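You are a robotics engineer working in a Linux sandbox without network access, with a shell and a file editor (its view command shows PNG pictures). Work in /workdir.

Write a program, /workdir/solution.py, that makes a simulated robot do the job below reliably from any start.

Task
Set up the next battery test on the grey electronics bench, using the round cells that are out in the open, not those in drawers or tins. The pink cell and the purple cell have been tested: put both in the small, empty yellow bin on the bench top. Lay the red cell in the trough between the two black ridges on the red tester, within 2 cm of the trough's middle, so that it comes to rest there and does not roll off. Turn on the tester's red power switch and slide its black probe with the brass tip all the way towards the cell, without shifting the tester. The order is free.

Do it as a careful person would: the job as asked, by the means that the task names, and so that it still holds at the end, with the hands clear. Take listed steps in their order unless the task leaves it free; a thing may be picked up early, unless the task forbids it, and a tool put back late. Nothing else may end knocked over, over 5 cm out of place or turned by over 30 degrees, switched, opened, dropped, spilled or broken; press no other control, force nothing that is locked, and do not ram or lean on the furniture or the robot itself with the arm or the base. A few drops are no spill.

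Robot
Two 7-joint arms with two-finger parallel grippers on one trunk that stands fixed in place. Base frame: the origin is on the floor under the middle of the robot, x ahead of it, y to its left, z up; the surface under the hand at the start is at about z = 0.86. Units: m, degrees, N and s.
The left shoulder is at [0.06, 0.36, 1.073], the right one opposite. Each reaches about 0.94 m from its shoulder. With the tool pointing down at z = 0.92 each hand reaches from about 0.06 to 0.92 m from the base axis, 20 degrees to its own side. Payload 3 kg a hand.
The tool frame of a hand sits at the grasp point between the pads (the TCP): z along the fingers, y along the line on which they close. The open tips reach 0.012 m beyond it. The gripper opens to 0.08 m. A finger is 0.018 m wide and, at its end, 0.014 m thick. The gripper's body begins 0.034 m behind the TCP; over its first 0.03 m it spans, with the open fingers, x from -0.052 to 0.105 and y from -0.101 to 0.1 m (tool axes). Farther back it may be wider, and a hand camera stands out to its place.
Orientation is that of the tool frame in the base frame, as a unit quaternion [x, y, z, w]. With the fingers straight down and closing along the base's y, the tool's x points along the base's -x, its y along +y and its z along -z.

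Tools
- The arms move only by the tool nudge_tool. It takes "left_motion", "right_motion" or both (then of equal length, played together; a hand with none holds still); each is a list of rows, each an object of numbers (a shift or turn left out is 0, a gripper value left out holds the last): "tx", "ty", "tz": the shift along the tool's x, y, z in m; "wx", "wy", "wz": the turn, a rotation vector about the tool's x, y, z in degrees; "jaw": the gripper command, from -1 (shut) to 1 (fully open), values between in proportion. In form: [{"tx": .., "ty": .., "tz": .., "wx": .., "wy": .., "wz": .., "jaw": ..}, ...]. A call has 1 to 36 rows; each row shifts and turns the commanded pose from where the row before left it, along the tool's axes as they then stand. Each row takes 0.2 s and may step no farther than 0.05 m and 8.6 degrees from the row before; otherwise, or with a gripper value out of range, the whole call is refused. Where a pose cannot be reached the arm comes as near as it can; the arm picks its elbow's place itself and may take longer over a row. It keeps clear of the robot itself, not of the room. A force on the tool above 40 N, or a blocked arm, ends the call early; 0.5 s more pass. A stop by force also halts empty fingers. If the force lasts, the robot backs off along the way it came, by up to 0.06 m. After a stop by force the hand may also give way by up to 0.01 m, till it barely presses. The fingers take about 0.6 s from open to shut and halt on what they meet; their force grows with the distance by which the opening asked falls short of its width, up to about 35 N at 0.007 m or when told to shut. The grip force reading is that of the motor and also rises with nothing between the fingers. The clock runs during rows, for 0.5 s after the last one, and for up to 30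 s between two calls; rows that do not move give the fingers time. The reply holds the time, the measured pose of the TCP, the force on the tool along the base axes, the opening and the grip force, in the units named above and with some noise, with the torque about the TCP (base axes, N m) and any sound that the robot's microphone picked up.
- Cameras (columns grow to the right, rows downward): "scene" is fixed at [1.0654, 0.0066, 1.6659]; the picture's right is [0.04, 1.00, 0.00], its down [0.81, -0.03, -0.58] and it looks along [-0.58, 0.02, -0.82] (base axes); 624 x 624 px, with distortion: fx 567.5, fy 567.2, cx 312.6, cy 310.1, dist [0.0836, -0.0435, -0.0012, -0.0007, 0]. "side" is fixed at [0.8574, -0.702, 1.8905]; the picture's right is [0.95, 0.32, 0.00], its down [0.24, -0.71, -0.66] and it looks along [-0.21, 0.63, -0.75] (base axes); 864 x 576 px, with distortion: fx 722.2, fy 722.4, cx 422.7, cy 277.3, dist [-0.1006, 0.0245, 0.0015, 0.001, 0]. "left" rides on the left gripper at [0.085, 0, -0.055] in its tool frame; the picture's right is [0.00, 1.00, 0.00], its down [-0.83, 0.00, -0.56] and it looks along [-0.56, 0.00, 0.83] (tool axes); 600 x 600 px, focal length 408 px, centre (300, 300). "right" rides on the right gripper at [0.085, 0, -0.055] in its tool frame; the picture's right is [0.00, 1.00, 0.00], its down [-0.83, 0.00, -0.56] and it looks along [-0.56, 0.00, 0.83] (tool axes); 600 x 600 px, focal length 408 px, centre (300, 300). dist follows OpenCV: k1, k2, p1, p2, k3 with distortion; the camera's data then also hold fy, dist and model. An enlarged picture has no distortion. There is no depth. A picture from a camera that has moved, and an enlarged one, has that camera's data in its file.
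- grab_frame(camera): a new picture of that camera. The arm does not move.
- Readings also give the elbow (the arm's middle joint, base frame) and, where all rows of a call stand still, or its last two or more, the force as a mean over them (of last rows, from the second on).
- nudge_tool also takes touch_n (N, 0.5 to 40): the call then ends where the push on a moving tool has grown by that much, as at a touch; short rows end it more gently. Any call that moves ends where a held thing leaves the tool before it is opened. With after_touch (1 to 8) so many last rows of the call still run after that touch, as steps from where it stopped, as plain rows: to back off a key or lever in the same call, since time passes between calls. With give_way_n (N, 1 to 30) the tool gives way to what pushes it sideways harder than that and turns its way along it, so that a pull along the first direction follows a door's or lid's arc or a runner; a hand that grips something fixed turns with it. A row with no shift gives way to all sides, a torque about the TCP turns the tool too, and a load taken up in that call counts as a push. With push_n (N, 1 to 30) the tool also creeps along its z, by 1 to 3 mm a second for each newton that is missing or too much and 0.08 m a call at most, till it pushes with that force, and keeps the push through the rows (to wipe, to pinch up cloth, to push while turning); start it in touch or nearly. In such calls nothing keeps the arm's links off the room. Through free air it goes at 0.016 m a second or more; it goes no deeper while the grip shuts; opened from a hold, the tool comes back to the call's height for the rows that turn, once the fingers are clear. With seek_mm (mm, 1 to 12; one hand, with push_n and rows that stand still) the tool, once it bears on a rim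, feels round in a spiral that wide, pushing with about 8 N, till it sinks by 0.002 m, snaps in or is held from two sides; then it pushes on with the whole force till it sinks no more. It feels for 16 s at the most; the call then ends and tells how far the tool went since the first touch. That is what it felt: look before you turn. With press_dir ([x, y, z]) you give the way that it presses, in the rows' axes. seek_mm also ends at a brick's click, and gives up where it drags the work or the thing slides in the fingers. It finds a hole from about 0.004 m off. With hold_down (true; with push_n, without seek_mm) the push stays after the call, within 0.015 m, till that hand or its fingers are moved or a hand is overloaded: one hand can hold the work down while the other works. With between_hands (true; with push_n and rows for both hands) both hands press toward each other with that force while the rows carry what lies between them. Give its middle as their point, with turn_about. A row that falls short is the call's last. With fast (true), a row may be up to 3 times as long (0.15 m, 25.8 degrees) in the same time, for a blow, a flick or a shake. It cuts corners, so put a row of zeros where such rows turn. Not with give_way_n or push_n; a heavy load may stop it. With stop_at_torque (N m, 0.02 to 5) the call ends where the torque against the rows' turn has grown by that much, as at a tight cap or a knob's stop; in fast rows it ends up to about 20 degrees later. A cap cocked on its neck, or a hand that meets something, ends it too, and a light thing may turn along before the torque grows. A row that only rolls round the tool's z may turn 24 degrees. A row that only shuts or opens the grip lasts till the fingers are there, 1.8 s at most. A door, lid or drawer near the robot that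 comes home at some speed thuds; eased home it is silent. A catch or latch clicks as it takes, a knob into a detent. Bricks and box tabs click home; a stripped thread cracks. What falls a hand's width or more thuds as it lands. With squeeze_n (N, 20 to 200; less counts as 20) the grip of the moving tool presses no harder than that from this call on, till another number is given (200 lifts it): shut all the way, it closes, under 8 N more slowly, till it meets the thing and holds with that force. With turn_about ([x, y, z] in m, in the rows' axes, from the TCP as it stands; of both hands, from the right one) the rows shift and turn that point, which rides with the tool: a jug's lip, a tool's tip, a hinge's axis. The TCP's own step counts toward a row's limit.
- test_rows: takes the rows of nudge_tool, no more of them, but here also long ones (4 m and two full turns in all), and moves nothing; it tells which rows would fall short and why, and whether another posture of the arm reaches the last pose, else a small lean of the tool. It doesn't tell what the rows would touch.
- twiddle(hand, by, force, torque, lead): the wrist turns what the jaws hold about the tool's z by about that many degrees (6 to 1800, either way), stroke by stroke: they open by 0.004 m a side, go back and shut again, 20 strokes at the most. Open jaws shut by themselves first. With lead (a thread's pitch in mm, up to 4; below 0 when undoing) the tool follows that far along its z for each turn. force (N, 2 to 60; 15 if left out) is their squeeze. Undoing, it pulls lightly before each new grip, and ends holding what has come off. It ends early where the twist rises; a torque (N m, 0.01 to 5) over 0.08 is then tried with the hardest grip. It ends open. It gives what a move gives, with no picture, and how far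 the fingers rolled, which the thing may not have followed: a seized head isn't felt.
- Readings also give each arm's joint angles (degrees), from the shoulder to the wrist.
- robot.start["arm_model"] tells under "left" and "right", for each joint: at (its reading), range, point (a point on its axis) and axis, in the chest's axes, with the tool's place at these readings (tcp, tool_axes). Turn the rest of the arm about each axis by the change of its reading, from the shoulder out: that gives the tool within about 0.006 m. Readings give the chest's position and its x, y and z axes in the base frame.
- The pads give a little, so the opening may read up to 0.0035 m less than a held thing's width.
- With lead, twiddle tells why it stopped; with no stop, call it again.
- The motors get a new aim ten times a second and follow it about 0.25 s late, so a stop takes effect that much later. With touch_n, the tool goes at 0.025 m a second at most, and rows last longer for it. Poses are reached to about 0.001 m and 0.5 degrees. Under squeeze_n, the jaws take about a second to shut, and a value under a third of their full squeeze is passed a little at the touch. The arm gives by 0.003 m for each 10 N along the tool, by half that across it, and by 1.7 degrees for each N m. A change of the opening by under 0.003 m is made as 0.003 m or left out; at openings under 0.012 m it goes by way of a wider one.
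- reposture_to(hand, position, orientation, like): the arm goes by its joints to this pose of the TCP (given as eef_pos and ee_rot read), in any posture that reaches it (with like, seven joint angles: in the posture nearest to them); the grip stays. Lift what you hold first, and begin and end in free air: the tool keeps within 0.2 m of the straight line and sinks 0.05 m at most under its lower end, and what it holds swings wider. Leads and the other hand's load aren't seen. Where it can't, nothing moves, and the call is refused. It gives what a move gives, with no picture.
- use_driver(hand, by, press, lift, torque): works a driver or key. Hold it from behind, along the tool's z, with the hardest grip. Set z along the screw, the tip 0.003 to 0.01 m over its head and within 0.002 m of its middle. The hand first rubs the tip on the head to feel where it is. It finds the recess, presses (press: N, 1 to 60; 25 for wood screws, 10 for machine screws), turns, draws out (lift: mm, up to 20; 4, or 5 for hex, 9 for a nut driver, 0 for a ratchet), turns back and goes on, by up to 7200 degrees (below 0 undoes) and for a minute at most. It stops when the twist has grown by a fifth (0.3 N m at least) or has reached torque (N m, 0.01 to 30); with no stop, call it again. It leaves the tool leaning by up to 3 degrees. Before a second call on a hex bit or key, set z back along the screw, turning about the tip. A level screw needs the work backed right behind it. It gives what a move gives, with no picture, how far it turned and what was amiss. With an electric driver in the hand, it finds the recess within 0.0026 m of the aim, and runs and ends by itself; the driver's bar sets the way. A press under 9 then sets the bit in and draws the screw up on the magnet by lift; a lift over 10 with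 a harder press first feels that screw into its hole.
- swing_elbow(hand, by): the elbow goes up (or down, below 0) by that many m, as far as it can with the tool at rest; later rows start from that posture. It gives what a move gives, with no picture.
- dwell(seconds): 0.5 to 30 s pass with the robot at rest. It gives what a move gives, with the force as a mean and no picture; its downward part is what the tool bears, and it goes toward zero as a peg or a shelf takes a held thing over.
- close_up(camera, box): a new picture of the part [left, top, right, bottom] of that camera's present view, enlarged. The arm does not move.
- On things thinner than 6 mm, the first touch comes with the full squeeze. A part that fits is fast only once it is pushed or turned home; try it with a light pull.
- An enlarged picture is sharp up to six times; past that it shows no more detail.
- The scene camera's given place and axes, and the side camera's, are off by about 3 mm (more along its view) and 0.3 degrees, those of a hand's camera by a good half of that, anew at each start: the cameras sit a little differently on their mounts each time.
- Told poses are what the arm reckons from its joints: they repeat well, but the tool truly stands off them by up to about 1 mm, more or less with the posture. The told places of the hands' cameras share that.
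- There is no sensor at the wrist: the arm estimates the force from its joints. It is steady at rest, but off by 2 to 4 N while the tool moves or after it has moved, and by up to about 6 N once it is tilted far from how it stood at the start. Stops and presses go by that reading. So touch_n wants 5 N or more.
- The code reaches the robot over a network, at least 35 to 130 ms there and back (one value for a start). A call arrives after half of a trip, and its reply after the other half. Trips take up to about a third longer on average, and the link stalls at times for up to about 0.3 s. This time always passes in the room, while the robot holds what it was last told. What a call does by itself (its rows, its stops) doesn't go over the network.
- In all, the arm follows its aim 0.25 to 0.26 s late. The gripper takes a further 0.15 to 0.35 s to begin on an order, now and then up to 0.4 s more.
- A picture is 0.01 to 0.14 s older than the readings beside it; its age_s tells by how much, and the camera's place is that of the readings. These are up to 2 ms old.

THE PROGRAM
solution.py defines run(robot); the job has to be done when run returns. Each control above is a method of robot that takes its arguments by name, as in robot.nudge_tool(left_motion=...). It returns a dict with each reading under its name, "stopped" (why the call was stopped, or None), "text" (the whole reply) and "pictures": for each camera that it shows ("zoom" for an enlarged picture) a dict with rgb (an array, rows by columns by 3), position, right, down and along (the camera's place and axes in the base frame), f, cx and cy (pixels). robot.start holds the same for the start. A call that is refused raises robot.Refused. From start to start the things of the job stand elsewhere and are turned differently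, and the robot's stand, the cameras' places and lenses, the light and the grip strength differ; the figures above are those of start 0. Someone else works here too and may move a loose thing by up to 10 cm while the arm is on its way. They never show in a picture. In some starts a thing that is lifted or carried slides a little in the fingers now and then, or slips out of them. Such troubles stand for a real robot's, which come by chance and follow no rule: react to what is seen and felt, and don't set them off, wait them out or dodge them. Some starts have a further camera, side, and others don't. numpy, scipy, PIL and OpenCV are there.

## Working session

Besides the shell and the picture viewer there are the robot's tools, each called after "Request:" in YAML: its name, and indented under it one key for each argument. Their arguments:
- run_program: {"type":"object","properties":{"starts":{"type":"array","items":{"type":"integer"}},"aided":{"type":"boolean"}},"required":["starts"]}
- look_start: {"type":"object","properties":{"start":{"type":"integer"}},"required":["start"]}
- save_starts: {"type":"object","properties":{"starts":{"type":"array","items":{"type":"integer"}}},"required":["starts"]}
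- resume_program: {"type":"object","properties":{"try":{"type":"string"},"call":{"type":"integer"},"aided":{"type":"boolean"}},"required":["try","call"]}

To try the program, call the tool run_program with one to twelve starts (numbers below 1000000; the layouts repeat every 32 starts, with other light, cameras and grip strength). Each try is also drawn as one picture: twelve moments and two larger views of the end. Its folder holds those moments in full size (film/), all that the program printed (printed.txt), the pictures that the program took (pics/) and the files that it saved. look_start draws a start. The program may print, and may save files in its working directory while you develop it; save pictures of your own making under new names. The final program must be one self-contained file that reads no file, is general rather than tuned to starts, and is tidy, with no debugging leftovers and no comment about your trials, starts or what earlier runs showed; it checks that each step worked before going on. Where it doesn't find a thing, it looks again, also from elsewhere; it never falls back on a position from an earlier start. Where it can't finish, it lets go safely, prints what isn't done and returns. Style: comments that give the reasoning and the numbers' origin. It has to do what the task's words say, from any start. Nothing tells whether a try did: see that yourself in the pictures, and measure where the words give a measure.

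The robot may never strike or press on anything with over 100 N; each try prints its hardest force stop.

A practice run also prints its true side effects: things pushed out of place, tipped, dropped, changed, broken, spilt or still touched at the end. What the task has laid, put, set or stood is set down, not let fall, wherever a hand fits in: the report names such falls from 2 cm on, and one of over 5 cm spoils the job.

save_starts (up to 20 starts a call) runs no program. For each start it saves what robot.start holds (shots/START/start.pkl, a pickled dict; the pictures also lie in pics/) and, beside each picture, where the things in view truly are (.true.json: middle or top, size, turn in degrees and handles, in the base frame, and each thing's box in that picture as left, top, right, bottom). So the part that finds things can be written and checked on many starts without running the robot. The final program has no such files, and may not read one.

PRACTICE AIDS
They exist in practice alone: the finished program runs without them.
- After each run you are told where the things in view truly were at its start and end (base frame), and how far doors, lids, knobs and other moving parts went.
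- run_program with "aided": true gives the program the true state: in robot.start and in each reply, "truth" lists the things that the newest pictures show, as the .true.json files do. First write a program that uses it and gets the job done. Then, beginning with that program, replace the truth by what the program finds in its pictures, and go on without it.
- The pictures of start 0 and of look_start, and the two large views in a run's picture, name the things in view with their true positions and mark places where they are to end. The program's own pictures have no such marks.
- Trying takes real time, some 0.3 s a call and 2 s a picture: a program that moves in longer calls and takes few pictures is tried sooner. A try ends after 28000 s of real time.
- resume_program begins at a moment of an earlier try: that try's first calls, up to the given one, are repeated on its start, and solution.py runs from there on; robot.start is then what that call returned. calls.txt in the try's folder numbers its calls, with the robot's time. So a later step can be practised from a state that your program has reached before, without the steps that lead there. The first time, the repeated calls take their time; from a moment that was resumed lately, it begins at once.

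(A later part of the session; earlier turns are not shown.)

```bash
cd /workdir && cat src/4_hand.py src/5_bench.py
```

```text
# ----------------------------------------------------------- the hand and the arm
SIDES = {"left": 1, "right": -1}
SHOULDER = np.array([0.06, 0.36, 1.073])    # the left one
CAMERA = np.array([0.085, 0.0, -0.055])     # in the tool frame
CAMERA_SLANT = math.asin(0.56)              # between its view and the fingers
FULL_OPENING = 0.08
FINGER = 0.0145                             # its thickness at the tip
TIP_Z = 0.012


def prism(profile, half_y):
    """The eight corners of a solid with this four-cornered (x, z) profile."""
    return np.array([(x, y, z) for x, z in profile for y in (-half_y, half_y)])


# Convex parts in the tool frame, from the task's figures and the hand's pictures.
HAND = [
    prism([(-0.020, -0.034), (0.020, -0.034), (-0.031, -0.110), (0.031, -0.110)], 0.102),   # body
    prism([(-0.052, -0.045), (-0.020, -0.045), (-0.052, -0.082), (-0.020, -0.082)], 0.017),  # box on it
    prism([(0.075, -0.062), (0.098, -0.049), (0.090, -0.084), (0.112, -0.070)], 0.016),     # camera
    prism([(0.020, -0.082), (0.075, -0.062), (0.020, -0.100), (0.090, -0.084)], 0.016),     # its bracket
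]
# The outline of an open finger's dark pad as the hand's camera sees it.
PAD = 0.001 * np.array([(9, 48.8, 9), (9, 38.8, 9), (6, 38.6, 9), (3, 40, 9), (0, 39, 9.8),
                        (-4, 38.9, 8.7), (-9, 40.4, 5.8), (-9, 42.1, 3.4), (-9, 40.2, 1),
                        (-9, 40.3, -5.2), (-9, 48.6, -5.3), (9, 48.1, -5.8), (9, 49.1, -5.8)])


def fingers(narrowest, widest):
    """The room that the fingers take between two openings: chamfered tips and tapered shanks."""
    levels = [(0.006, FINGER, TIP_Z), (0.009, FINGER + 0.001, 0.009),
              (0.0105, 0.026, -0.023), (0.0105, 0.026, -0.034)]     # half width, thickness, z
    return [np.array([(x, side * y, z) for half, thickness, z in pair for x in (-half, half)
                      for y in (narrowest / 2, widest / 2 + thickness)])
            for side in (-1, 1) for pair in zip(levels, levels[1:])]


def surface(solid, spacing=0.004):
    """Points all over an eight-cornered solid, closer together than the bin's wall with its margins."""
    cube = solid.reshape(2, 2, 2, 3)
    counts = [int(np.linalg.norm(np.diff(cube, axis=i), axis=-1).max() / spacing) + 2 for i in range(3)]
    weights = [np.linspace((1, 0), (0, 1), count) for count in counts]
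    outer = np.ones(counts, bool)
    outer[1:-1, 1:-1, 1:-1] = False
    return np.einsum("ia,jb,kc,abcd->ijkd", *weights, cube)[outer]


@functools.lru_cache(maxsize=None)
def hand_points(narrowest, widest):
    points = np.vstack([surface(part) for part in HAND + fingers(narrowest, widest)])
    return points[points[:, 2] > -0.085]        # the rest stays above all that is on the bench


def attitude(axis, heading, tilt=0.0, pitch=0.0):
    """The tool's axes, fingers down, that lay an axis of the tool frame along a heading.

    tilt rolls the hand about that axis and pitch dips the axis."""
    across = unit(np.cross(UP, axis))
    return (Rotation.from_euler("ZYX", [heading, pitch, math.pi + tilt]).as_matrix()
            @ np.array([axis, across, np.cross(axis, across)]))


def leaning(lean):
    """The axis that is level when the hand leans; the camera rises with a positive lean."""
    return np.array([math.cos(lean), 0.0, math.sin(lean)])


def posture(side, position, axes):
    """The distance from shoulder to wrist and the last joint's angle, about, at a pose.

    By the arm model the last joint stands 0.207 m behind the TCP and 0.088 m
    off the wrist's centre, which lies on the side of the shoulder."""
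    x, y, z = axes.T
    to_shoulder = SHOULDER * (1, SIDES[side], 1) - (position - 0.207 * z)
    offset = unit(to_shoulder - z * (to_shoulder @ z))
    roll = SIDES[side] * math.degrees(math.atan2(offset @ y, offset @ x))
    return np.linalg.norm(to_shoulder - 0.088 * offset), (roll + 225) % 360 - 225


def strain(side, position, axes):
    """A cost for nearing the arm's limits; infinite beyond them.

    The arm is straight at 0.719 m, and the last joint turns 164 degrees to
    either side of -45; 25 are kept for the error of the estimate."""
    reach, roll = posture(side, position, axes)
    if reach > 0.712 or abs(roll + 45) > 139:
        return math.inf
    return (max(reach - 0.665, 0) / 0.03) ** 2 + (max(abs(roll + 45) - 95, 0) / 35) ** 2


# ------------------------------------------------------ what is known of the bench
BIN_SOLIDS = [BIN[:5] + (BIN_FLOOR,)] + [
    box for side in (-1, 1) for box in (
        (side * (BIN[2] - BIN_WALL / 2), 0, BIN_WALL / 2) + BIN[3:],
        (0, side * (BIN[3] - BIN_WALL / 2), BIN[2], BIN_WALL / 2) + BIN[4:])]
BIN_MOUTH = corners((0, 0, BIN[2] - BIN_WALL, BIN[3] - BIN_WALL, BIN[5], BIN[5]))
CELL = (0, 0, CELL_HALF + 0.001, CELL_R, -CELL_R, CELL_R)       # with its button, about its middle
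# A right fit has about 0.9, the tester with its many small parts 0.7; wrong ones have 0.5 at most.
GOOD_FIT = {"bin": 0.72, "tester": 0.52, "pink": 0.68, "purple": 0.68, "red": 0.68}
MAP_ORIGIN, MAP_SHAPE, MAP_STEP = np.array([0.35, -0.55]), (750, 1100), 0.001


def disc(radius):
    return cv2.getStructuringElement(cv2.MORPH_ELLIPSE, (2 * round(radius / MAP_STEP) + 1,) * 2)


class Bench:
    """The things' poses as last seen, and the clutter between them."""

    def __init__(self):
        self.z = BENCH_Z
        self.things = {}
        self.clutter = np.zeros(MAP_SHAPE, np.float32)      # heights over the bench

    def support(self, point):
        """What lies under a point: the bin, the tester or the bare bench."""
        for name, box in (("bin", BIN), ("tester", BODY)):
            if name in self.things and over(box, to_thing(self.things[name], point), -0.005):
                return name
        return "bench"

    def settle(self, view, point):
        """Where the line of sight through a point meets a cell that lies on something."""
        for name, height in (("bin", BIN_FLOOR), ("tester", DECK), ("bench", 0)):
            there = view.at_height(point, self.z + height + CELL_R)
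            if self.support(there) == name:
                break
        return there

    def guesses(self, view, name):
        if name in CELLS:
            blobs = view.blobs(name, self.z + CELL_R, CELL_HALF, CELL_R, 3)
            if "bin" in self.things:
                inside = view.through(to_base(self.things["bin"], BIN_MOUTH))
                blobs += inside.blobs(name + " in bin", self.z + CELL_R, CELL_HALF, CELL_R, 1)
            return [np.append(self.settle(view, blob[:3]), blob[3]) for blob in blobs]
        box = BIN if name == "bin" else BODY
        # A blob's yaw is that of its long side, which is the thing's y. Seen from
        # the side the bin may look square, and the tester may face either way.
        turns = (0, 1) if name == "bin" else (-1, 1)
        return [np.array([blob[0], blob[1], self.z, blob[3] + turn * math.pi / 2])
                for blob in view.blobs(name, self.z + box[5] / 2, box[3] + 0.005, box[2] + 0.005, 2)
                for turn in turns]

    def refine(self, view, name, pose):
        """Fit a thing, leaving out what the bin's walls may hide of it."""
        if name in CELLS and self.support(pose[:3]) == "bin":
            return fit_thing(view.through(to_base(self.things["bin"], BIN_MOUTH)), name, name + " in bin", pose)
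        if name != "bin" and "bin" in self.things:
            view = view.behind(to_base(self.things["bin"], BIN_POINTS))
        return fit_thing(view, name, name, pose)

    def find(self, view, name, last):
        """A thing's pose in this picture, or None. A part of it will do where it lay before."""
        if last is not None:
            found = self.refine(view, name, last)
            if (found.quality > GOOD_FIT[name] and found.seen > 0.45
                    and np.linalg.norm(found.values[:3] - last[:3]) < 0.006):
                return found.values
        fits = [self.refine(view, name, guess) for guess in self.guesses(view, name)]
        fits = [found for found in fits if found.quality > GOOD_FIT[name] and found.seen > 0.7]
        return max(fits, key=lambda found: found.quality * found.seen).values if fits else None

    def update(self, view, names, earlier=None):
        """Look for these things, the larger ones first; returns those that were found."""
        seen = set()
        for name in (name for name in THINGS if name in names):
            pose = self.find(view, name, self.things.get(name, (earlier or {}).get(name)))
            if pose is not None:
                self.things[name] = pose
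                seen.add(name)
        return seen

    def chart_clutter(self, view):
        """Note what else is coloured or black in a view from above: leads, tools, the floor."""
        for name, pose in self.things.items():
            for box in self.solids(name):
                view = view.behind(to_base(pose, corners(box)), border=4)
        chart = view.top_view("clutter", self.z + 0.002, MAP_ORIGIN, MAP_SHAPE, MAP_STEP)
        anything = (chart > 0).astype(np.uint8)
        bulky = cv2.morphologyEx(anything, cv2.MORPH_OPEN, disc(0.004))
        # The leads are 4 mm thick; the loose tools and parts stay under 25 mm.
        self.clutter = np.maximum(0.004 * anything, 0.025 * bulky)

    @staticmethod
    def solids(name):
        if name == "tester":
            return [BODY, DISPLAY, SWITCH_PLATE, LEVER_SWEEP, END_PLATE, PROBE, BRASS_TIP] + RIDGES
        return BIN_SOLIDS if name == "bin" else [CELL]

    def heights(self, without=()):
        """The height map of all on the bench, except the things and parts that are to be touched."""
        heights = np.zeros(MAP_SHAPE, np.float32)
        tops = [to_base(pose, corners(box)[[1, 3, 7, 5]]) for name, pose in self.things.items()
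                for box in self.solids(name) if name not in without and box not in without]
        for top in sorted(tops, key=lambda top: top[0, 2]):
            cells = np.round((top[:, :2] - MAP_ORIGIN) / MAP_STEP).astype(np.int32)
            cv2.fillConvexPoly(heights, cells[:, ::-1].copy(), float(top[0, 2] - self.z))
        return self.z + np.maximum(heights, self.clutter).astype(np.float32)

    def in_place(self, name):
        """Whether a cell lies where the task wants it."""
        if name not in self.things:
            return False
        pose = self.things[name]
        if name != "red":
            return self.support(pose[:3]) == "bin"
        if self.support(pose[:3]) != "tester":
            return False
        # The ridges leave the cell 4 mm to either side; along them the task allows 2 cm.
        across, along = to_thing(self.things["tester"], pose[:3])[:2] - TROUGH
        return (abs(across) < 0.007 and abs(along) < 0.016
                and abs(math.cos(pose[3] - self.things["tester"][3])) < 0.2)
```

```bash
cd /workdir && cat src/6_plan.py src/7_rig.py
```

```text
# --------------------------------------------------------------------- planning
# A grip is the held cell's middle and axis in the tool frame, and its width
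# between the pads. A plan is a pose of one hand with the opening that it needs.
Grip = namedtuple("Grip", "centre axis width")
Plan = namedtuple("Plan", "side position axes opening grip")

# Sight and arm together err by up to about 2 mm. More room than that is
# preferred: each margin comes with a cost, where 1 is a fair price for a plan.
MARGINS, MARGIN_COSTS = (0.008, 0.005, 0.003), np.array([0.0, 0.6, 2.0])
HEADROOM = 0.0015
HOVER = 0.075       # of the hand's lowest point: over the bin's rim and the probe
GRIP_DEPTH = 0.005  # of a cell's axis along the tool's z: the tips stay 2 mm over the bench


def cell_points(grip):
    """Points all over a held cell, in the tool frame."""
    across = unit(np.cross(UP, grip.axis))
    angles = np.radians(np.arange(0, 360, 30))[:, None, None]
    ring = CELL_R * (np.cos(angles) * across + np.sin(angles) * np.cross(grip.axis, across))
    return (grip.centre + ring + np.linspace(-CELL_HALF, CELL_HALF, 12)[:, None] * grip.axis).reshape(-1, 3)


class Relief:
    """The bench's height map, widened by each of the margins."""

    def __init__(self, bench, without=()):
        heights = bench.heights(without)
        self.layers = np.dstack([cv2.dilate(heights, disc(margin)) for margin in MARGINS])
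        self.z = bench.z

    def lifts(self, plan, holding):
        """For each margin, how far the hand must rise from its plan to pass over everything."""
        points = hand_points(plan.grip.width if plan.grip else 0.0, plan.opening)
        heights = points @ plan.axes[2] + plan.position[2]
        # Grey and white parts of up to 2 cm aren't charted: all but the fingers stay above them.
        least = self.z + 0.022 - heights[points[:, 2] < -0.034 + 1e-6].min()
        if holding:
            points = np.vstack([points, cell_points(plan.grip)])
        points = points @ plan.axes.T + plan.position
        cells = np.round((points[:, :2] - MAP_ORIGIN) / MAP_STEP).astype(int)
        rows, columns = np.clip(cells, 0, np.array(MAP_SHAPE) - 1).T
        return np.maximum((self.layers[rows, columns] - points[:, 2:]).max(0) + HEADROOM, max(least, 0))

    def ranked(self, options, fair_lift, most_lift, holding=False):
        """Yield (cost, plan) for the options that fit, cheapest first, each lifted as it needs.

        An option is (cost, plan). Checking only adds to a cost, so an option is
        checked only when nothing cheaper is left."""
        queue = [(cost + strain(*plan[:3]), number, False, plan)
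                 for number, (cost, plan) in enumerate(options)]
        heapq.heapify(queue)
        while queue and queue[0][0] < math.inf:
            cost, number, checked, plan = heapq.heappop(queue)
            if checked:
                yield cost, plan
                continue
            lifts = self.lifts(plan, holding)
            costs = np.where(lifts <= most_lift, MARGIN_COSTS + (lifts / fair_lift) ** 2, math.inf)
            plan = plan._replace(position=plan.position + lifts[costs.argmin()] * UP)
            if strain(*self.hover(plan)[:3]) < math.inf:
                heapq.heappush(queue, (cost + costs.min(), number, True, plan))

    def hover(self, plan):
        """The same plan, raised till the hand and a held cell are above all things."""
        rise = self.z + HOVER - plan.position[2] + hang(plan.axes)
        return plan._replace(position=plan.position + max(rise, 0.025) * UP)


def hang(axes):
    """How far the open hand, or a cell in it, reaches below the TCP."""
    points = np.vstack(HAND + fingers(0, FULL_OPENING / 2) + [[(x, 0, 0.018) for x in (-0.035, 0.035)]])
    return -(points @ axes[2]).min()


def pick_options(cell):
    """Ways to take a cell: by its sides, or by its ends where a wall is in the way of the hand."""
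    for side, heading in itertools.product(SIDES, (cell[3], cell[3] + math.pi)):
        grips = []
        for lean, offset in itertools.product((0, -8, -15, 10, 20, 30), (0, -0.008, 0.008, -0.016, 0.016)):
            axis = leaning(math.radians(lean))
            grip = Grip(GRIP_DEPTH * UP + offset * axis, axis, 2 * CELL_R)
            cost = (lean / 25) ** 2 + (offset / 0.014) ** 2
            grips += [(cost + (tilt / 8) ** 2 + narrow, grip, tilt, opening)
                      for tilt in (0, -7, 7) for narrow, opening in ((0, 0.036), (0.7, 0.027))]
        by_ends = Grip(GRIP_DEPTH * UP, np.array([0.0, 1.0, 0.0]), 2 * CELL_HALF)
        grips += [(6 + (tilt / 20) ** 2, by_ends, tilt, 0.078) for tilt in range(-30, 31, 10)]
        for cost, grip, tilt, opening in grips:
            axes = attitude(grip.axis, heading, math.radians(tilt))
            yield cost, Plan(side, cell[:3] - axes @ grip.centre, axes, opening, grip)


def place_options(side, grip, spots, tilts):
    """Ways to lay the held cell on one of the spots, each (cost, middle, heading).

    Pitching the cell lets a leaning hand stand more upright."""
    for turn, tilt, pitch in itertools.product((0, math.pi), tilts, (0, -7, 7, -14, 14)):
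        unturned = attitude(grip.axis, turn, math.radians(tilt), math.radians(pitch))
        for cost, middle, heading in spots:
            axes = turn_z(heading) @ unturned
            # The pads let go with 4 mm to either side of the cell.
            yield (cost + (tilt / 25) ** 2 + (pitch / 10) ** 2,
                   Plan(side, middle - axes @ grip.centre, axes, grip.width + 0.009, grip))


def plan_place(bench, relief, goal, side, grip, detour=lambda plan: 0):
    """(cost, plan) for laying a cell in the "bin" or the "trough", or on the "bench" near goal.

    The hand is longer than the bin, and must tilt to reach the trough, so the
    cell is let go a little above its bed: that height is the plan's main cost."""
    if goal == "trough":
        pose, tilts = bench.things["tester"], range(-36, 37, 4)
        # The trough's middle leaves the cell 8 mm to the end plate and 13 to the probe's tip.
        spots = [(abs(y) / 0.005, (TROUGH[0], TROUGH[1] + y, DECK + CELL_R), math.pi / 2)
                 for y in (0, -0.003, -0.006)]
    elif goal == "bin":
        pose, tilts = bench.things["bin"], (0, -7, 7, -14, 14)
        # Best across the bin near one end, which leaves the other end to the next cell.
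        spots = [(1 - abs(y) / 0.028, (x, y, BIN_FLOOR + CELL_R), heading) for heading, xs, ys in (
            (0, (0,), (0, -0.014, 0.014, -0.028, 0.028)),
            (math.pi / 2, (0, -0.008, 0.008), (0, -0.02, 0.02))) for x in xs for y in ys]
    else:
        pose, tilts = np.array([goal[0], goal[1], bench.z, 0]), (0,)
        spots = [(math.hypot(x, y) / 0.1, (x, y, CELL_R), heading) for heading in (0, math.pi / 2)
                 for x, y in itertools.product(np.arange(-0.12, 0.13, 0.04), repeat=2)]
    spots = [(cost, to_base(pose, middle), pose[3] + heading) for cost, middle, heading in spots]
    options = ((cost + detour(plan), plan) for cost, plan in place_options(side, grip, spots, tilts))
    return next(relief.ranked(options, 0.010, 0.019, holding=True), (math.inf, None))


def plan_pick(bench, relief, name, goal, detour):
    """The cheapest way to take a cell, counting the way to lay it down from that grip.

    If no grip serves for both, it is the cheapest one: the cell can then be
    laid in the open and taken anew."""
    cell = bench.things[name]
    options = ((cost + detour(plan), plan) for cost, plan in pick_options(cell))
    best, least, tried = None, math.inf, set()
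    for cost, plan in relief.ranked(options, 0.003, 0.0045):
        # Laying a cell down costs about 1 at best.
        if cost + 1 > least or (len(tried) > 8 and least < math.inf):
            break
        kind = (plan.side, *plan.grip.centre, *plan.grip.axis)
        if kind not in tried:
            tried.add(kind)
            plan = plan._replace(grip=plan.grip._replace(centre=(cell[:3] - plan.position) @ plan.axes))
            total = cost + plan_place(bench, relief, goal, plan.side, plan.grip)[0]
            if best is None or total < least:
                best, least = plan, total
    return best


def plan_touch(bench, side, spot, edge_of, leans, without=()):
    """The pose in which an edge of the shut fingertips is at a spot of the tester.

    The hands lean away from each other with their cameras outward, and tilt
    toward the robot as far as the reach asks."""
    tester, options = bench.things["tester"], []
    for lean, tilt in itertools.product(leans, range(0, 37, 4)):
        axes = attitude(leaning(math.radians(-lean)), tester[3] + SIDES[side] * math.pi / 2,
                        -SIDES[side] * math.radians(tilt))
        options.append((((lean - leans[0]) / 10) ** 2 + (tilt / 25) ** 2,
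                        Plan(side, to_base(tester, spot) - axes @ edge_of(axes), axes, 0.0, None)))
    relief = Relief(bench, without)
    plan = next(relief.ranked(options, 0.003, 0.002), (math.inf, None))[1]
    return plan and (plan, relief.hover(plan))


def plan_view(spot, height, detour):
    """A pose from which a hand's camera looks straight down on a spot, or None."""
    plans = []
    for side, heading in itertools.product(SIDES, np.radians(range(0, 360, 15))):
        axes = attitude(leaning(CAMERA_SLANT), heading)
        # The fingers are in the picture's lower part: the spot goes a little above its middle.
        camera = spot + height * (UP - 0.1 * turn_z(heading)[:, 0])
        plans.append(Plan(side, camera - axes @ CAMERA, axes, FULL_OPENING, None))
    plan = min(plans, key=lambda plan: strain(*plan[:3]) + detour(plan))
    return plan if strain(*plan[:3]) < math.inf else None


# ------------------------------------------------------------- moving and looking
class Trouble(Exception):
    """A step can't go on as planned."""


class Rig:
    """The robot, moved to poses of the base frame."""

    def __init__(self, robot):
        self.robot, self.readings = robot, robot.start
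        # Rows count from the pose last commanded, not from the one reached.
        self.aims = {side: self.pose(side) for side in SIDES}
        self.mounts = {side: CAMERA for side in SIDES}      # each hand camera's place, tool frame

    def pose(self, side):
        return (np.array(self.readings[side + "_eef_pos"], float),
                Rotation.from_quat(self.readings[side + "_ee_rot"]).as_matrix())

    def opening(self, side):
        return self.readings[side + "_opening"]

    def nudge(self, side, rows, **options):
        """Play rows; returns whether they ran to their end."""
        self.readings = self.robot.nudge_tool(**{side + "_motion": rows}, **options)
        if self.readings["stopped"]:
            self.aims[side] = self.pose(side)
        return not self.readings["stopped"]

    def set_jaw(self, side, opening):
        return self.nudge(side, [{"jaw": 2 * opening / FULL_OPENING - 1}])

    def line(self, side, position, axes, step=0.035, start=None):
        """Poses on the straight way to a pose, turning the way that the last joint allows."""
        start, start_axes = start or self.aims[side]
        normal = np.cross(start_axes[:, 2], axes[:, 2])
        swing = normal / np.sinc(math.acos(min(start_axes[:, 2] @ axes[:, 2], 1)) / math.pi)
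        rest = (Rotation.from_rotvec(swing).as_matrix() @ start_axes).T @ axes
        twist = math.atan2(rest[1, 0], rest[0, 0])
        by_joint = SIDES[side] * math.radians(self.readings[side + "_joint angles"][6]
                                              - posture(side, position, axes)[1])
        twist += 2 * math.pi * round((by_joint - twist) / (2 * math.pi))
        count = 1 + int(max(np.linalg.norm(position - start) / step,
                            math.hypot(np.linalg.norm(swing), twist) / math.radians(8)))
        return [(start + share * (position - start),
                 Rotation.from_rotvec(share * swing).as_matrix() @ start_axes @ turn_z(share * twist))
                for share in np.arange(1, count + 1) / count]

    def follow(self, side, path, opening=None, **options):
        """Move through poses and come to rest; returns whether nothing stopped the hand."""
        path = path + path[-1:]
        for first in range(0, len(path), 36):
            poses, rows = [self.aims[side]] + path[first:first + 36], []
            for (start, start_axes), (end, end_axes) in zip(poses, poses[1:]):
                turn = np.degrees(Rotation.from_matrix(start_axes.T @ end_axes).as_rotvec())
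                steps = np.append((end - start) @ start_axes, turn).tolist()
                rows.append(dict(zip(("tx", "ty", "tz", "wx", "wy", "wz"), steps)))
            if opening is not None:
                rows[0]["jaw"] = 2 * opening / FULL_OPENING - 1
            self.aims[side] = poses[-1]
            if not self.nudge(side, rows, **options):
                return False
        return True

    def shift(self, side, by, step=0.035, **options):
        position, axes = self.aims[side]
        return self.follow(side, self.line(side, position + by, axes, step), **options)

    def on_aim(self, side):
        """Whether the free hand is where it was sent; if not, its aim is taken from where it is."""
        (position, axes), (aim, aim_axes) = self.pose(side), self.aims[side]
        # Twice what the arm is said to miss a pose by.
        if np.linalg.norm(position - aim) < 0.002 and angle_between(axes, aim_axes) < math.radians(1):
            return True
        self.aims[side] = position, axes
        return False

    def travel(self, plan, floor, opening=None):
        """Go to a pose in free air, with all of the hand above the level floor on the way."""
        side = plan.side
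        for _ in range(3):
            position, axes = self.aims[side]
            above = position + max(floor + hang(axes) - position[2], 0) * UP, axes
            path = self.line(side, *above) + [
                (position + max(floor + hang(axes) - position[2], 0) * UP, axes)
                for position, axes in self.line(side, plan.position, plan.axes, start=above)]
            if not self.follow(side, path, opening):
                break
            if self.on_aim(side):
                return
        else:
            if np.linalg.norm(self.pose(side)[0] - plan.position) < 0.01:
                return
        raise Trouble(f"the {side} hand didn't get where it was sent ({self.readings['stopped']})")

    def calibrate(self, side, picture):
        """Find how a hand's camera sits on its mount from where it sees the open pads."""
        position, axes = self.pose(side)
        view = View(picture, position + axes @ CAMERA)
        pads = [(PAD + (0, (self.opening(side) - FULL_OPENING) / 2, 0)) * (1, y, 1) for y in (-1, 1)]
        found = fit(view, "dark",
                    lambda error: [(view.project(position + (pad - error) @ axes.T), 1, 80) for pad in pads],
                    np.zeros(3), [0.0012] * 3, (10, 5, 2.5, 1.2))
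        # The pads' edges give 0.5 against the grey bench; a mount is off by some 2 mm.
        if found.quality > 0.3 and np.linalg.norm(found.values) < 0.008:
            self.mounts[side] = CAMERA + found.values

    def view(self, camera, picture=None):
        """What a camera sees, in a new picture unless one is given."""
        picture = picture or self.robot.grab_frame(camera=camera)["pictures"][camera]
        if camera not in SIDES:
            return View(picture)
        # The camera is rigid with the fingers; its told place wanders by a millimetre against them.
        position, axes = self.pose(camera)
        return View(picture, position + axes @ self.mounts[camera])

    def past_fingers(self, side, view):
        position, axes = self.pose(side)
        for part in fingers(self.opening(side), self.opening(side)):
            view = view.behind(position + part @ axes.T)
        return view

    def look(self, camera, picture=None):
        """What a camera sees of the bench."""
        view = self.view(camera, picture)
        return self.past_fingers(camera, view) if camera in SIDES else view
```

```bash
cd /workdir && cat src/8_job.py dev/debug_tail.py dev/load.py dev/t_log.py
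```

```text
# ---------------------------------------------------------------------- the job
GOALS = {"pink": "bin", "purple": "bin", "red": "trough"}
PARKING = np.array([0.45, 0.42, 1.12])      # of the left hand: beside the other's work, out of its pictures
TOUCH_N = 8                                 # twice the force reading's error in motion
HOLD_SPOT = (-0.008, 0.069, DECK)           # bare deck, just inside the feet, far from the controls
HOLD_N = 28                                 # gives the feet twice the friction that the switch needs


class Job:
    def __init__(self, robot):
        self.rig, self.bench = Rig(robot), Bench()
        self.side = "left"      # the hand at work
        self.parked = set()
        self.held = None        # the name of the cell in that hand, and its grip
        self.middle = np.array([0.65, 0.0, BENCH_Z])
        self.switched = self.probe_home = False

    # ---- getting about
    def detour(self, plan):
        """A cost for changing hands or turning one far, which keeps a plan once it is begun."""
        if plan.side != self.side:
            return 1.0
        position, axes = self.rig.aims[plan.side]
        angle = angle_between(axes, plan.axes)
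        return 0.15 * angle + min(3 * angle, 0.3) + min(30 * math.dist(position[:2], plan.position[:2]), 0.2)

    def park(self, side):
        if side not in self.parked:
            plan = Plan(side, PARKING * (1, SIDES[side], 1), attitude(leaning(0), math.pi), None, None)
            self.rig.travel(plan, self.bench.z + HOVER)
            self.parked.add(side)

    def travel(self, plan, alone=True):
        if alone:
            self.park("left" if plan.side == "right" else "right")
        self.side = plan.side
        self.parked.discard(plan.side)
        self.rig.travel(plan, self.bench.z + HOVER, None if self.held else plan.opening)

    def near(self, plan):
        position, axes = self.rig.aims[plan.side]
        return math.dist(position, plan.position) < 0.025 and angle_between(axes, plan.axes) < 0.3

    def lower(self, plan):
        """Come down from the hover; returns whether nothing was touched on the way."""
        return self.rig.follow(plan.side, self.rig.line(plan.side, plan.position, plan.axes, 0.005),
                               touch_n=TOUCH_N)

    # ---- looking
    def get_bearings(self):
        """Calibrate the hands' cameras, and take the first pictures' word for where to look."""
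        pictures = self.rig.robot.start["pictures"]
        for side in SIDES:
            self.rig.calibrate(side, pictures[side])
        places = self.glance(THINGS, pictures)
        if places:
            self.middle[:2] = (np.min(places, 0) + np.max(places, 0))[:2] / 2

    def glance(self, names, pictures):
        """Rough places of things in the pictures of any cameras."""
        rough = Bench()
        rough.z = self.bench.z
        for camera, picture in pictures.items():
            rough.update(self.rig.look(camera, picture), set(names) - set(rough.things))
        return [pose[:3] for pose in rough.things.values()]

    def look_down(self, spot, height):
        plan = plan_view(np.array([spot[0], spot[1], self.bench.z]), height, self.detour)
        if plan is None:
            return None
        self.travel(plan)
        return self.rig.look(plan.side)

    def lookouts(self):
        """Spots to look down on, one after the other, while something is missing."""
        yield self.middle
        if "bin" in self.bench.things:
            yield self.bench.things["bin"]      # its walls hide a part of its floor
        fixed = {camera: None for camera in self.rig.robot.start["pictures"] if camera not in SIDES}
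        yield from self.glance(set(THINGS) - set(self.bench.things), fixed)
        for offset in ((0, 0.25, 0), (0, -0.25, 0), (0.18, 0.1, 0), (0.18, -0.1, 0)):
            yield self.middle + offset

    def survey(self, needed=THINGS):
        """Find all things afresh from above."""
        earlier, self.bench.things = self.bench.things, {}
        for number, spot in enumerate(self.lookouts()):
            view = self.look_down(spot, 0.40)       # shows 0.6 m of bench at 1 mm a pixel
            if view is not None:
                self.bench.update(view, set(THINGS) - set(self.bench.things), earlier)
                first = view if number == 0 else first
            if set(needed) <= set(self.bench.things):
                break
        self.bench.chart_clutter(first)

    # ---- moving a cell
    def pick(self, name):
        """Take a cell, after a look from just above has confirmed where it lies."""
        looked = False
        for _ in range(5):
            relief = Relief(self.bench, without=[name])
            plan = plan_pick(self.bench, relief, name, GOALS[name], self.detour)
            if plan is None:
                raise Trouble(f"the hand doesn't fit in at the {name} cell")
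            confirmed = looked and self.near(relief.hover(plan))
            self.travel(relief.hover(plan))
            if confirmed:
                break
            looked = name in self.bench.update(self.rig.look(plan.side), THINGS)
            if not looked:
                raise Trouble(f"the {name} cell isn't where it was")
        if not self.lower(plan):
            raise Trouble(f"the hand met something on its way to the {name} cell")
        self.rig.set_jaw(plan.side, 0)
        self.held = name, plan.grip
        del self.bench.things[name]
        self.check_hold()
        self.travel(relief.hover(plan))

    def check_hold(self):
        # The pads give by up to 3.5 mm.
        if abs(self.rig.opening(self.side) - self.held[1].width + 0.001) > 0.005:
            name, self.held = self.held[0], None
            raise Trouble(f"the {name} cell isn't in the hand")

    def look_past_cell(self):
        """Measure how the cell lies in the fingers; returns the view of what is beyond it."""
        self.check_hold()
        name, grip = self.held
        view, (position, axes) = self.rig.view(self.side), self.rig.pose(self.side)

        def slipped(x, z, turn):
            return Grip(np.array([grip.centre[0] + x, 0, grip.centre[2] + z]),
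                        Rotation.from_euler("y", turn).apply(grip.axis), grip.width)

        def place_of(values):
            centre, axis, _ = slipped(*values)
            return position + axes @ centre, axes @ axis

        found = fit_cell(view, name, place_of, np.zeros(3), (0.003, 0.001, 0.04), (12, 6, 2.5, 1.2))
        print("     inhand q", found.quality, found.values)
        if found.quality > 0.5:
            self.held = name, slipped(*found.values)
        return self.rig.past_fingers(self.side, view).behind(position + cell_points(self.held[1]) @ axes.T)

    def place(self, goal):
        """Lay the held cell down, after a look from just above at its grip and its goal."""
        looked = False
        for _ in range(5):
            relief = Relief(self.bench)
            plan = plan_place(self.bench, relief, goal, self.side, self.held[1], self.detour)[1]
            if plan is None:
                raise Trouble(f"the hand doesn't fit in to lay the {self.held[0]} cell down")
            confirmed = looked and self.near(relief.hover(plan))
            self.travel(relief.hover(plan))
            if confirmed:
                break
            self.bench.update(self.look_past_cell(), set(THINGS) - {self.held[0]})
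            looked = True
        if not self.lower(plan):
            raise Trouble(f"the {self.held[0]} cell met something on its way down")
        if goal == "trough":
            self.look_past_cell()
        self.rig.set_jaw(plan.side, plan.opening)
        self.held = None
        # Along the fingers first, as a tilted one may still be under the cell's flank.
        self.rig.shift(plan.side, -0.012 * plan.axes[:, 2])

    def move_cell(self, name):
        self.pick(name)
        self.look_past_cell()
        self.place(GOALS[name])

    # ---- the tester's controls
    def plan_control(self, *args, **options):
        plans = plan_touch(self.bench, *args, **options)
        if plans is None:
            raise Trouble("the hands don't fit in at the tester")
        return plans

    def hold_tester(self):
        tips = np.vstack(fingers(0, 0))
        plan, hover = self.plan_control("left", HOLD_SPOT, lambda axes: tips[(tips @ axes[2]).argmin()],
                                        (28, 22, 32))
        self.travel(hover, alone=False)
        if not self.lower(plan._replace(position=plan.position + 0.002 * UP)):
            raise Trouble("the left hand met something over the tester")
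        self.rig.nudge("left", [{"tx": 0.0}] * 8, push_n=HOLD_N, hold_down=True,
                       press_dir=(-UP @ plan.axes).tolist())

    def plan_switch(self):
        # The lever's top corner overhangs to 12.5 mm before its pivot; the finger comes down 5 mm short of it.
        spot = (LEVER_SWEEP[0] - 0.0175, LEVER_SWEEP[1], DECK + 0.018)
        return self.plan_control("right", spot, lambda axes: np.array([0, -FINGER, TIP_Z]), (20, 14, 26),
                                 without=[LEVER_SWEEP])

    def plan_probe(self):
        spot = (PROBE[0], PROBE[1] - PROBE[3] - 0.005, DECK + 0.024)
        return self.plan_control("right", spot, lambda axes: np.array([-0.009, 0, 0.009]), (20, 14, 26),
                                 without=[PROBE])

    def push(self, plans, stroke):
        plan, hover = plans
        self.travel(hover, alone=False)
        if not self.lower(plan):
            raise Trouble("the right hand met something over the tester")
        stroke = turn_z(self.bench.things["tester"][3]) @ stroke
        self.rig.shift("right", stroke, 0.002)
        self.rig.look("right")
        self.rig.shift("right", -0.008 * unit(stroke))

    def work_controls(self):
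        self.travel(self.plan_switch()[1])
        self.bench.update(self.rig.look("right"), ["tester"])
        self.hold_tester()
        self.bench.update(self.rig.look("right"), ["tester"])
        self.push(self.plan_switch(), (0.0235, 0, 0))
        self.push(self.plan_probe(), (0, 0.027, 0))
        self.travel(self.plan_probe()[1], alone=False)
        self.rig.shift("left", 0.03 * UP)
        self.rig.on_aim("left")


def run(robot):
    job = Job(robot)
    job.get_bearings()
    for _ in range(8):
        job.survey(['bin', 'tester'])
        todo = [name for name in CELLS if name in job.bench.things and not job.bench.in_place(name)]
        if not todo:
            break
        try:
            job.move_cell(todo[0])
        except Trouble as trouble:
            print("TROUBLE", trouble)
            if job.held:
                try:
                    job.check_hold()
                    return
                except Trouble:
                    pass
    job.bench.update(job.look_down(job.bench.things["tester"], 0.24), THINGS)
    job.work_controls()
    job.bench.update(job.look_down(job.bench.things["tester"], 0.24), THINGS)
    for side in SIDES:
        job.park(side)


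# ======================================================================= debug
import pickle as _pickle, time as _time
np.set_printoptions(precision=4, suppress=True, linewidth=200)
_LOG = []
_STATE = {"truth": [], "n": 0, "t0": _time.time()}


class _Spy:
    def __init__(self, robot):
        self._r, self.start, self.Refused = robot, robot.start, robot.Refused
        self.last = robot.start
        _STATE["truth"] = robot.start.get("truth", [])

    def nudge_tool(self, **k):
        _STATE["n"] += 1
        r = self.last = self._r.nudge_tool(**k)
        side = "left" if "left_motion" in k else "right"
        aim = _STATE["rig"].aims[side]
        e = (np.array(r[side + "_eef_pos"]) - aim[0]) * 1000
        a = math.degrees(angle_between(aim[1], Rotation.from_quat(r[side + "_ee_rot"]).as_matrix()))
        o = {x: y for x, y in k.items() if "motion" not in x and x != "press_dir"}
        print(f"  #{_STATE['n']} t{r['time_s']:.0f} {side[0]} {len(k[side + '_motion'])}r {o or ''} at {aim[0]} e {e.round(1)} {a:.1f}d F{r[side + '_ft_force']} op {r[side + '_opening']} j7 {r[side + '_joint angles'][6]}", r["stopped"] or "")
        return r

    def grab_frame(self, **k):
        _STATE["n"] += 1
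        r = self._r.grab_frame(**k)
        if "truth" in r:
            _STATE["truth"] = r["truth"]
        import inspect
        why = "/".join(f.function for f in inspect.stack()[2:5] if not f.function.startswith("_") and f.function != "<module>")
        print(f"  #{_STATE['n']} picture {k['camera']} {why} real {_time.time() - _STATE['t0']:.0f}s")
        job = _STATE["job"]
        pic = dict(r["pictures"][k["camera"]])
        pic["rgb"] = cv2.imencode(".png", np.asarray(pic["rgb"], np.uint8))[1]
        _LOG.append(dict(n=_STATE["n"], why=why, camera=k["camera"], picture=pic, truth=r.get("truth"),
                         readings={x: y for x, y in self.last.items() if x.startswith(("left", "right"))},
                         mounts=dict(job.rig.mounts), things=dict(job.bench.things),
                         held=job.held and (job.held[0], tuple(job.held[1]))))
        return r


def _true(name, pose):
    key = {"bin": "bin", "tester": "cell tester"}.get(name, "lithium cell")
    ts = [t for t in _STATE["truth"] if t["name"] in (key, "parts bin" if name == "bin" else key)]
    if not ts:
        return ""
    t = min(ts, key=lambda t: np.linalg.norm(np.array(t.get("centre", t.get("top")))[:2] - pose[:2]))
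    c = np.array(t.get("centre", t.get("top")))
    yaw = (math.degrees(pose[3]) - t.get("yaw", 0) + (90 if name == "tester" else 0) + 90) % 180 - 90
    return f"err {((pose[:3] - c) * 1000)[:3 if name in CELLS else 2].round(1)} {yaw:.1f}d"


_update = Bench.update
def _update_spy(self, view, names, earlier=None):
    seen = _update(self, view, names, earlier)
    for name in THINGS:
        if name in seen:
            f = self.refine(view, name, self.things[name])
            print(f"     {name} {self.things[name][:3]} {math.degrees(self.things[name][3]):.0f} q{f.quality:.2f} s{f.seen:.2f} {_true(name, self.things[name])}")
    return seen
Bench.update = _update_spy


def _show(plan):
    z = plan.axes[:, 2]
    g = plan.grip and f"grip {plan.grip.centre * 1000} lean {math.degrees(math.asin(plan.grip.axis[2])):.0f} w {plan.grip.width}"
    return f"{plan.side} {plan.position} z {z.round(2)} x {plan.axes[:, 0].round(2)} op {plan.opening:.3f} {g} posture {np.round(posture(*plan[:3]), 3)}"


_lower = Job.lower
def _lower_spy(self, plan):
    print("  LOWER", _show(plan))
    return _lower(self, plan)
Job.lower = _lower_spy

_past = Job.look_past_cell
def _past_spy(self, *a, **k):
    view = _past(self, *a, **k)
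    p, R = self.rig.pose(self.side)
    g = self.held[1]
    c = p + R @ g.centre
    ts = [t for t in _STATE["truth"] if t["name"] == "lithium cell"]
    true = ts and ((min((np.array(t["centre"]) for t in ts), key=lambda q: np.linalg.norm(q - c)) - p) @ R * 1000).round(1)
    print(f"     in hand {(g.centre * 1000).round(1)} lean {math.degrees(math.asin(g.axis[2])):.1f} true {true}")
    return view
Job.look_past_cell = _past_spy

_init = Job.__init__
def _init_spy(self, robot):
    _init(self, robot)
    _STATE["job"], _STATE["rig"] = self, self.rig
Job.__init__ = _init_spy

_trouble = Trouble.__init__
def _trouble_spy(self, *a):
    print("  RAISE", *a)
    _trouble(self, *a)
Trouble.__init__ = _trouble_spy

_run = run
def run(robot):
    try:
        _run(_Spy(robot))
    finally:
        _pickle.dump(_LOG, open("log.pkl", "wb"))
        print("\n" * 40, "calls", _STATE["n"], "real", round(_time.time() - _STATE["t0"]))
import sys,time,glob; sys.path.insert(0,'/workdir/dev')
exec(''.join(open(f).read() for f in sorted(glob.glob('/workdir/src/*.py'))))
np.set_printoptions(precision=4,suppress=True,linewidth=200)
import pickle
def logs(run):
    L=pickle.load(open(f'/workdir/runs/{run}/log.pkl','rb'))
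    for e in L: e['picture']['rgb']=cv2.imdecode(e['picture']['rgb'],1)
    return L
def rig_of(e):
    r=Rig.__new__(Rig); r.readings=e['readings']; r.mounts=e['mounts']; return r
def view_of(e): return rig_of(e).look(e['camera'],e['picture'])
exec(open('/workdir/dev/load.py').read())
def true(e,name,pose):
    key={"bin":("bin","parts bin"),"tester":("cell tester",)}.get(name,("lithium cell",))
    ts=[t for t in e['truth'] if t['name'] in key]
    if not ts: return None
    t=min(ts,key=lambda t:np.linalg.norm(np.array(t.get("centre",t.get("top")))[:2]-pose[:2]))
    c=np.array(t.get("centre",t.get("top"))); yaw=(math.degrees(pose[3])-t.get("yaw",0)+(90 if name=="tester" else 0)+90)%180-90
    return np.append((pose[:2]-c[:2])*1000,yaw).round(1)
for run in sys.argv[1:]:
    L=logs(run); mounts={}
    for e in L:
        h=e['camera']
        if h not in SIDES: continue
        r=rig_of(e)
        if h not in mounts:
            r.mounts={h:CAMERA}; r.calibrate(h,e['picture']); mounts[h]=r.mounts[h]
        e['mounts']=mounts; v=view_of(e); b=Bench(); b.things=dict(e['things']); r=rig_of(e)
        line=f"{run} #{e['n']} {h[0]} {e['why'][:22]:22s}"
        names=set(THINGS)
        if e['held']:
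            j=Job.__new__(Job); j.rig=r; j.side=h; j.held=(e['held'][0],Grip(*e['held'][1])); v=r.view(h,e['picture']); r.view=lambda c,v=v:v
            v=j.look_past_cell(); g=j.held[1]; p,R=r.pose(h); names-={j.held[0]}
            ts=[np.array(t['centre']) for t in e['truth'] if t['name']=='lithium cell']
            t=(min(ts,key=lambda q:np.linalg.norm(q-p))-p)@R
            line+=f" HELD {(g.centre*1000).round(1)} {math.degrees(math.asin(g.axis[2])):.1f} true {(t*1000).round(1)}"
        for n in THINGS:
            if n in b.update(v,names&{n}):
                f=b.refine(v,n,b.things[n]); line+=f" |{n} {true(e,n,b.things[n])} q{f.quality:.2f} s{f.seen:.2f}"
        print(line)
```

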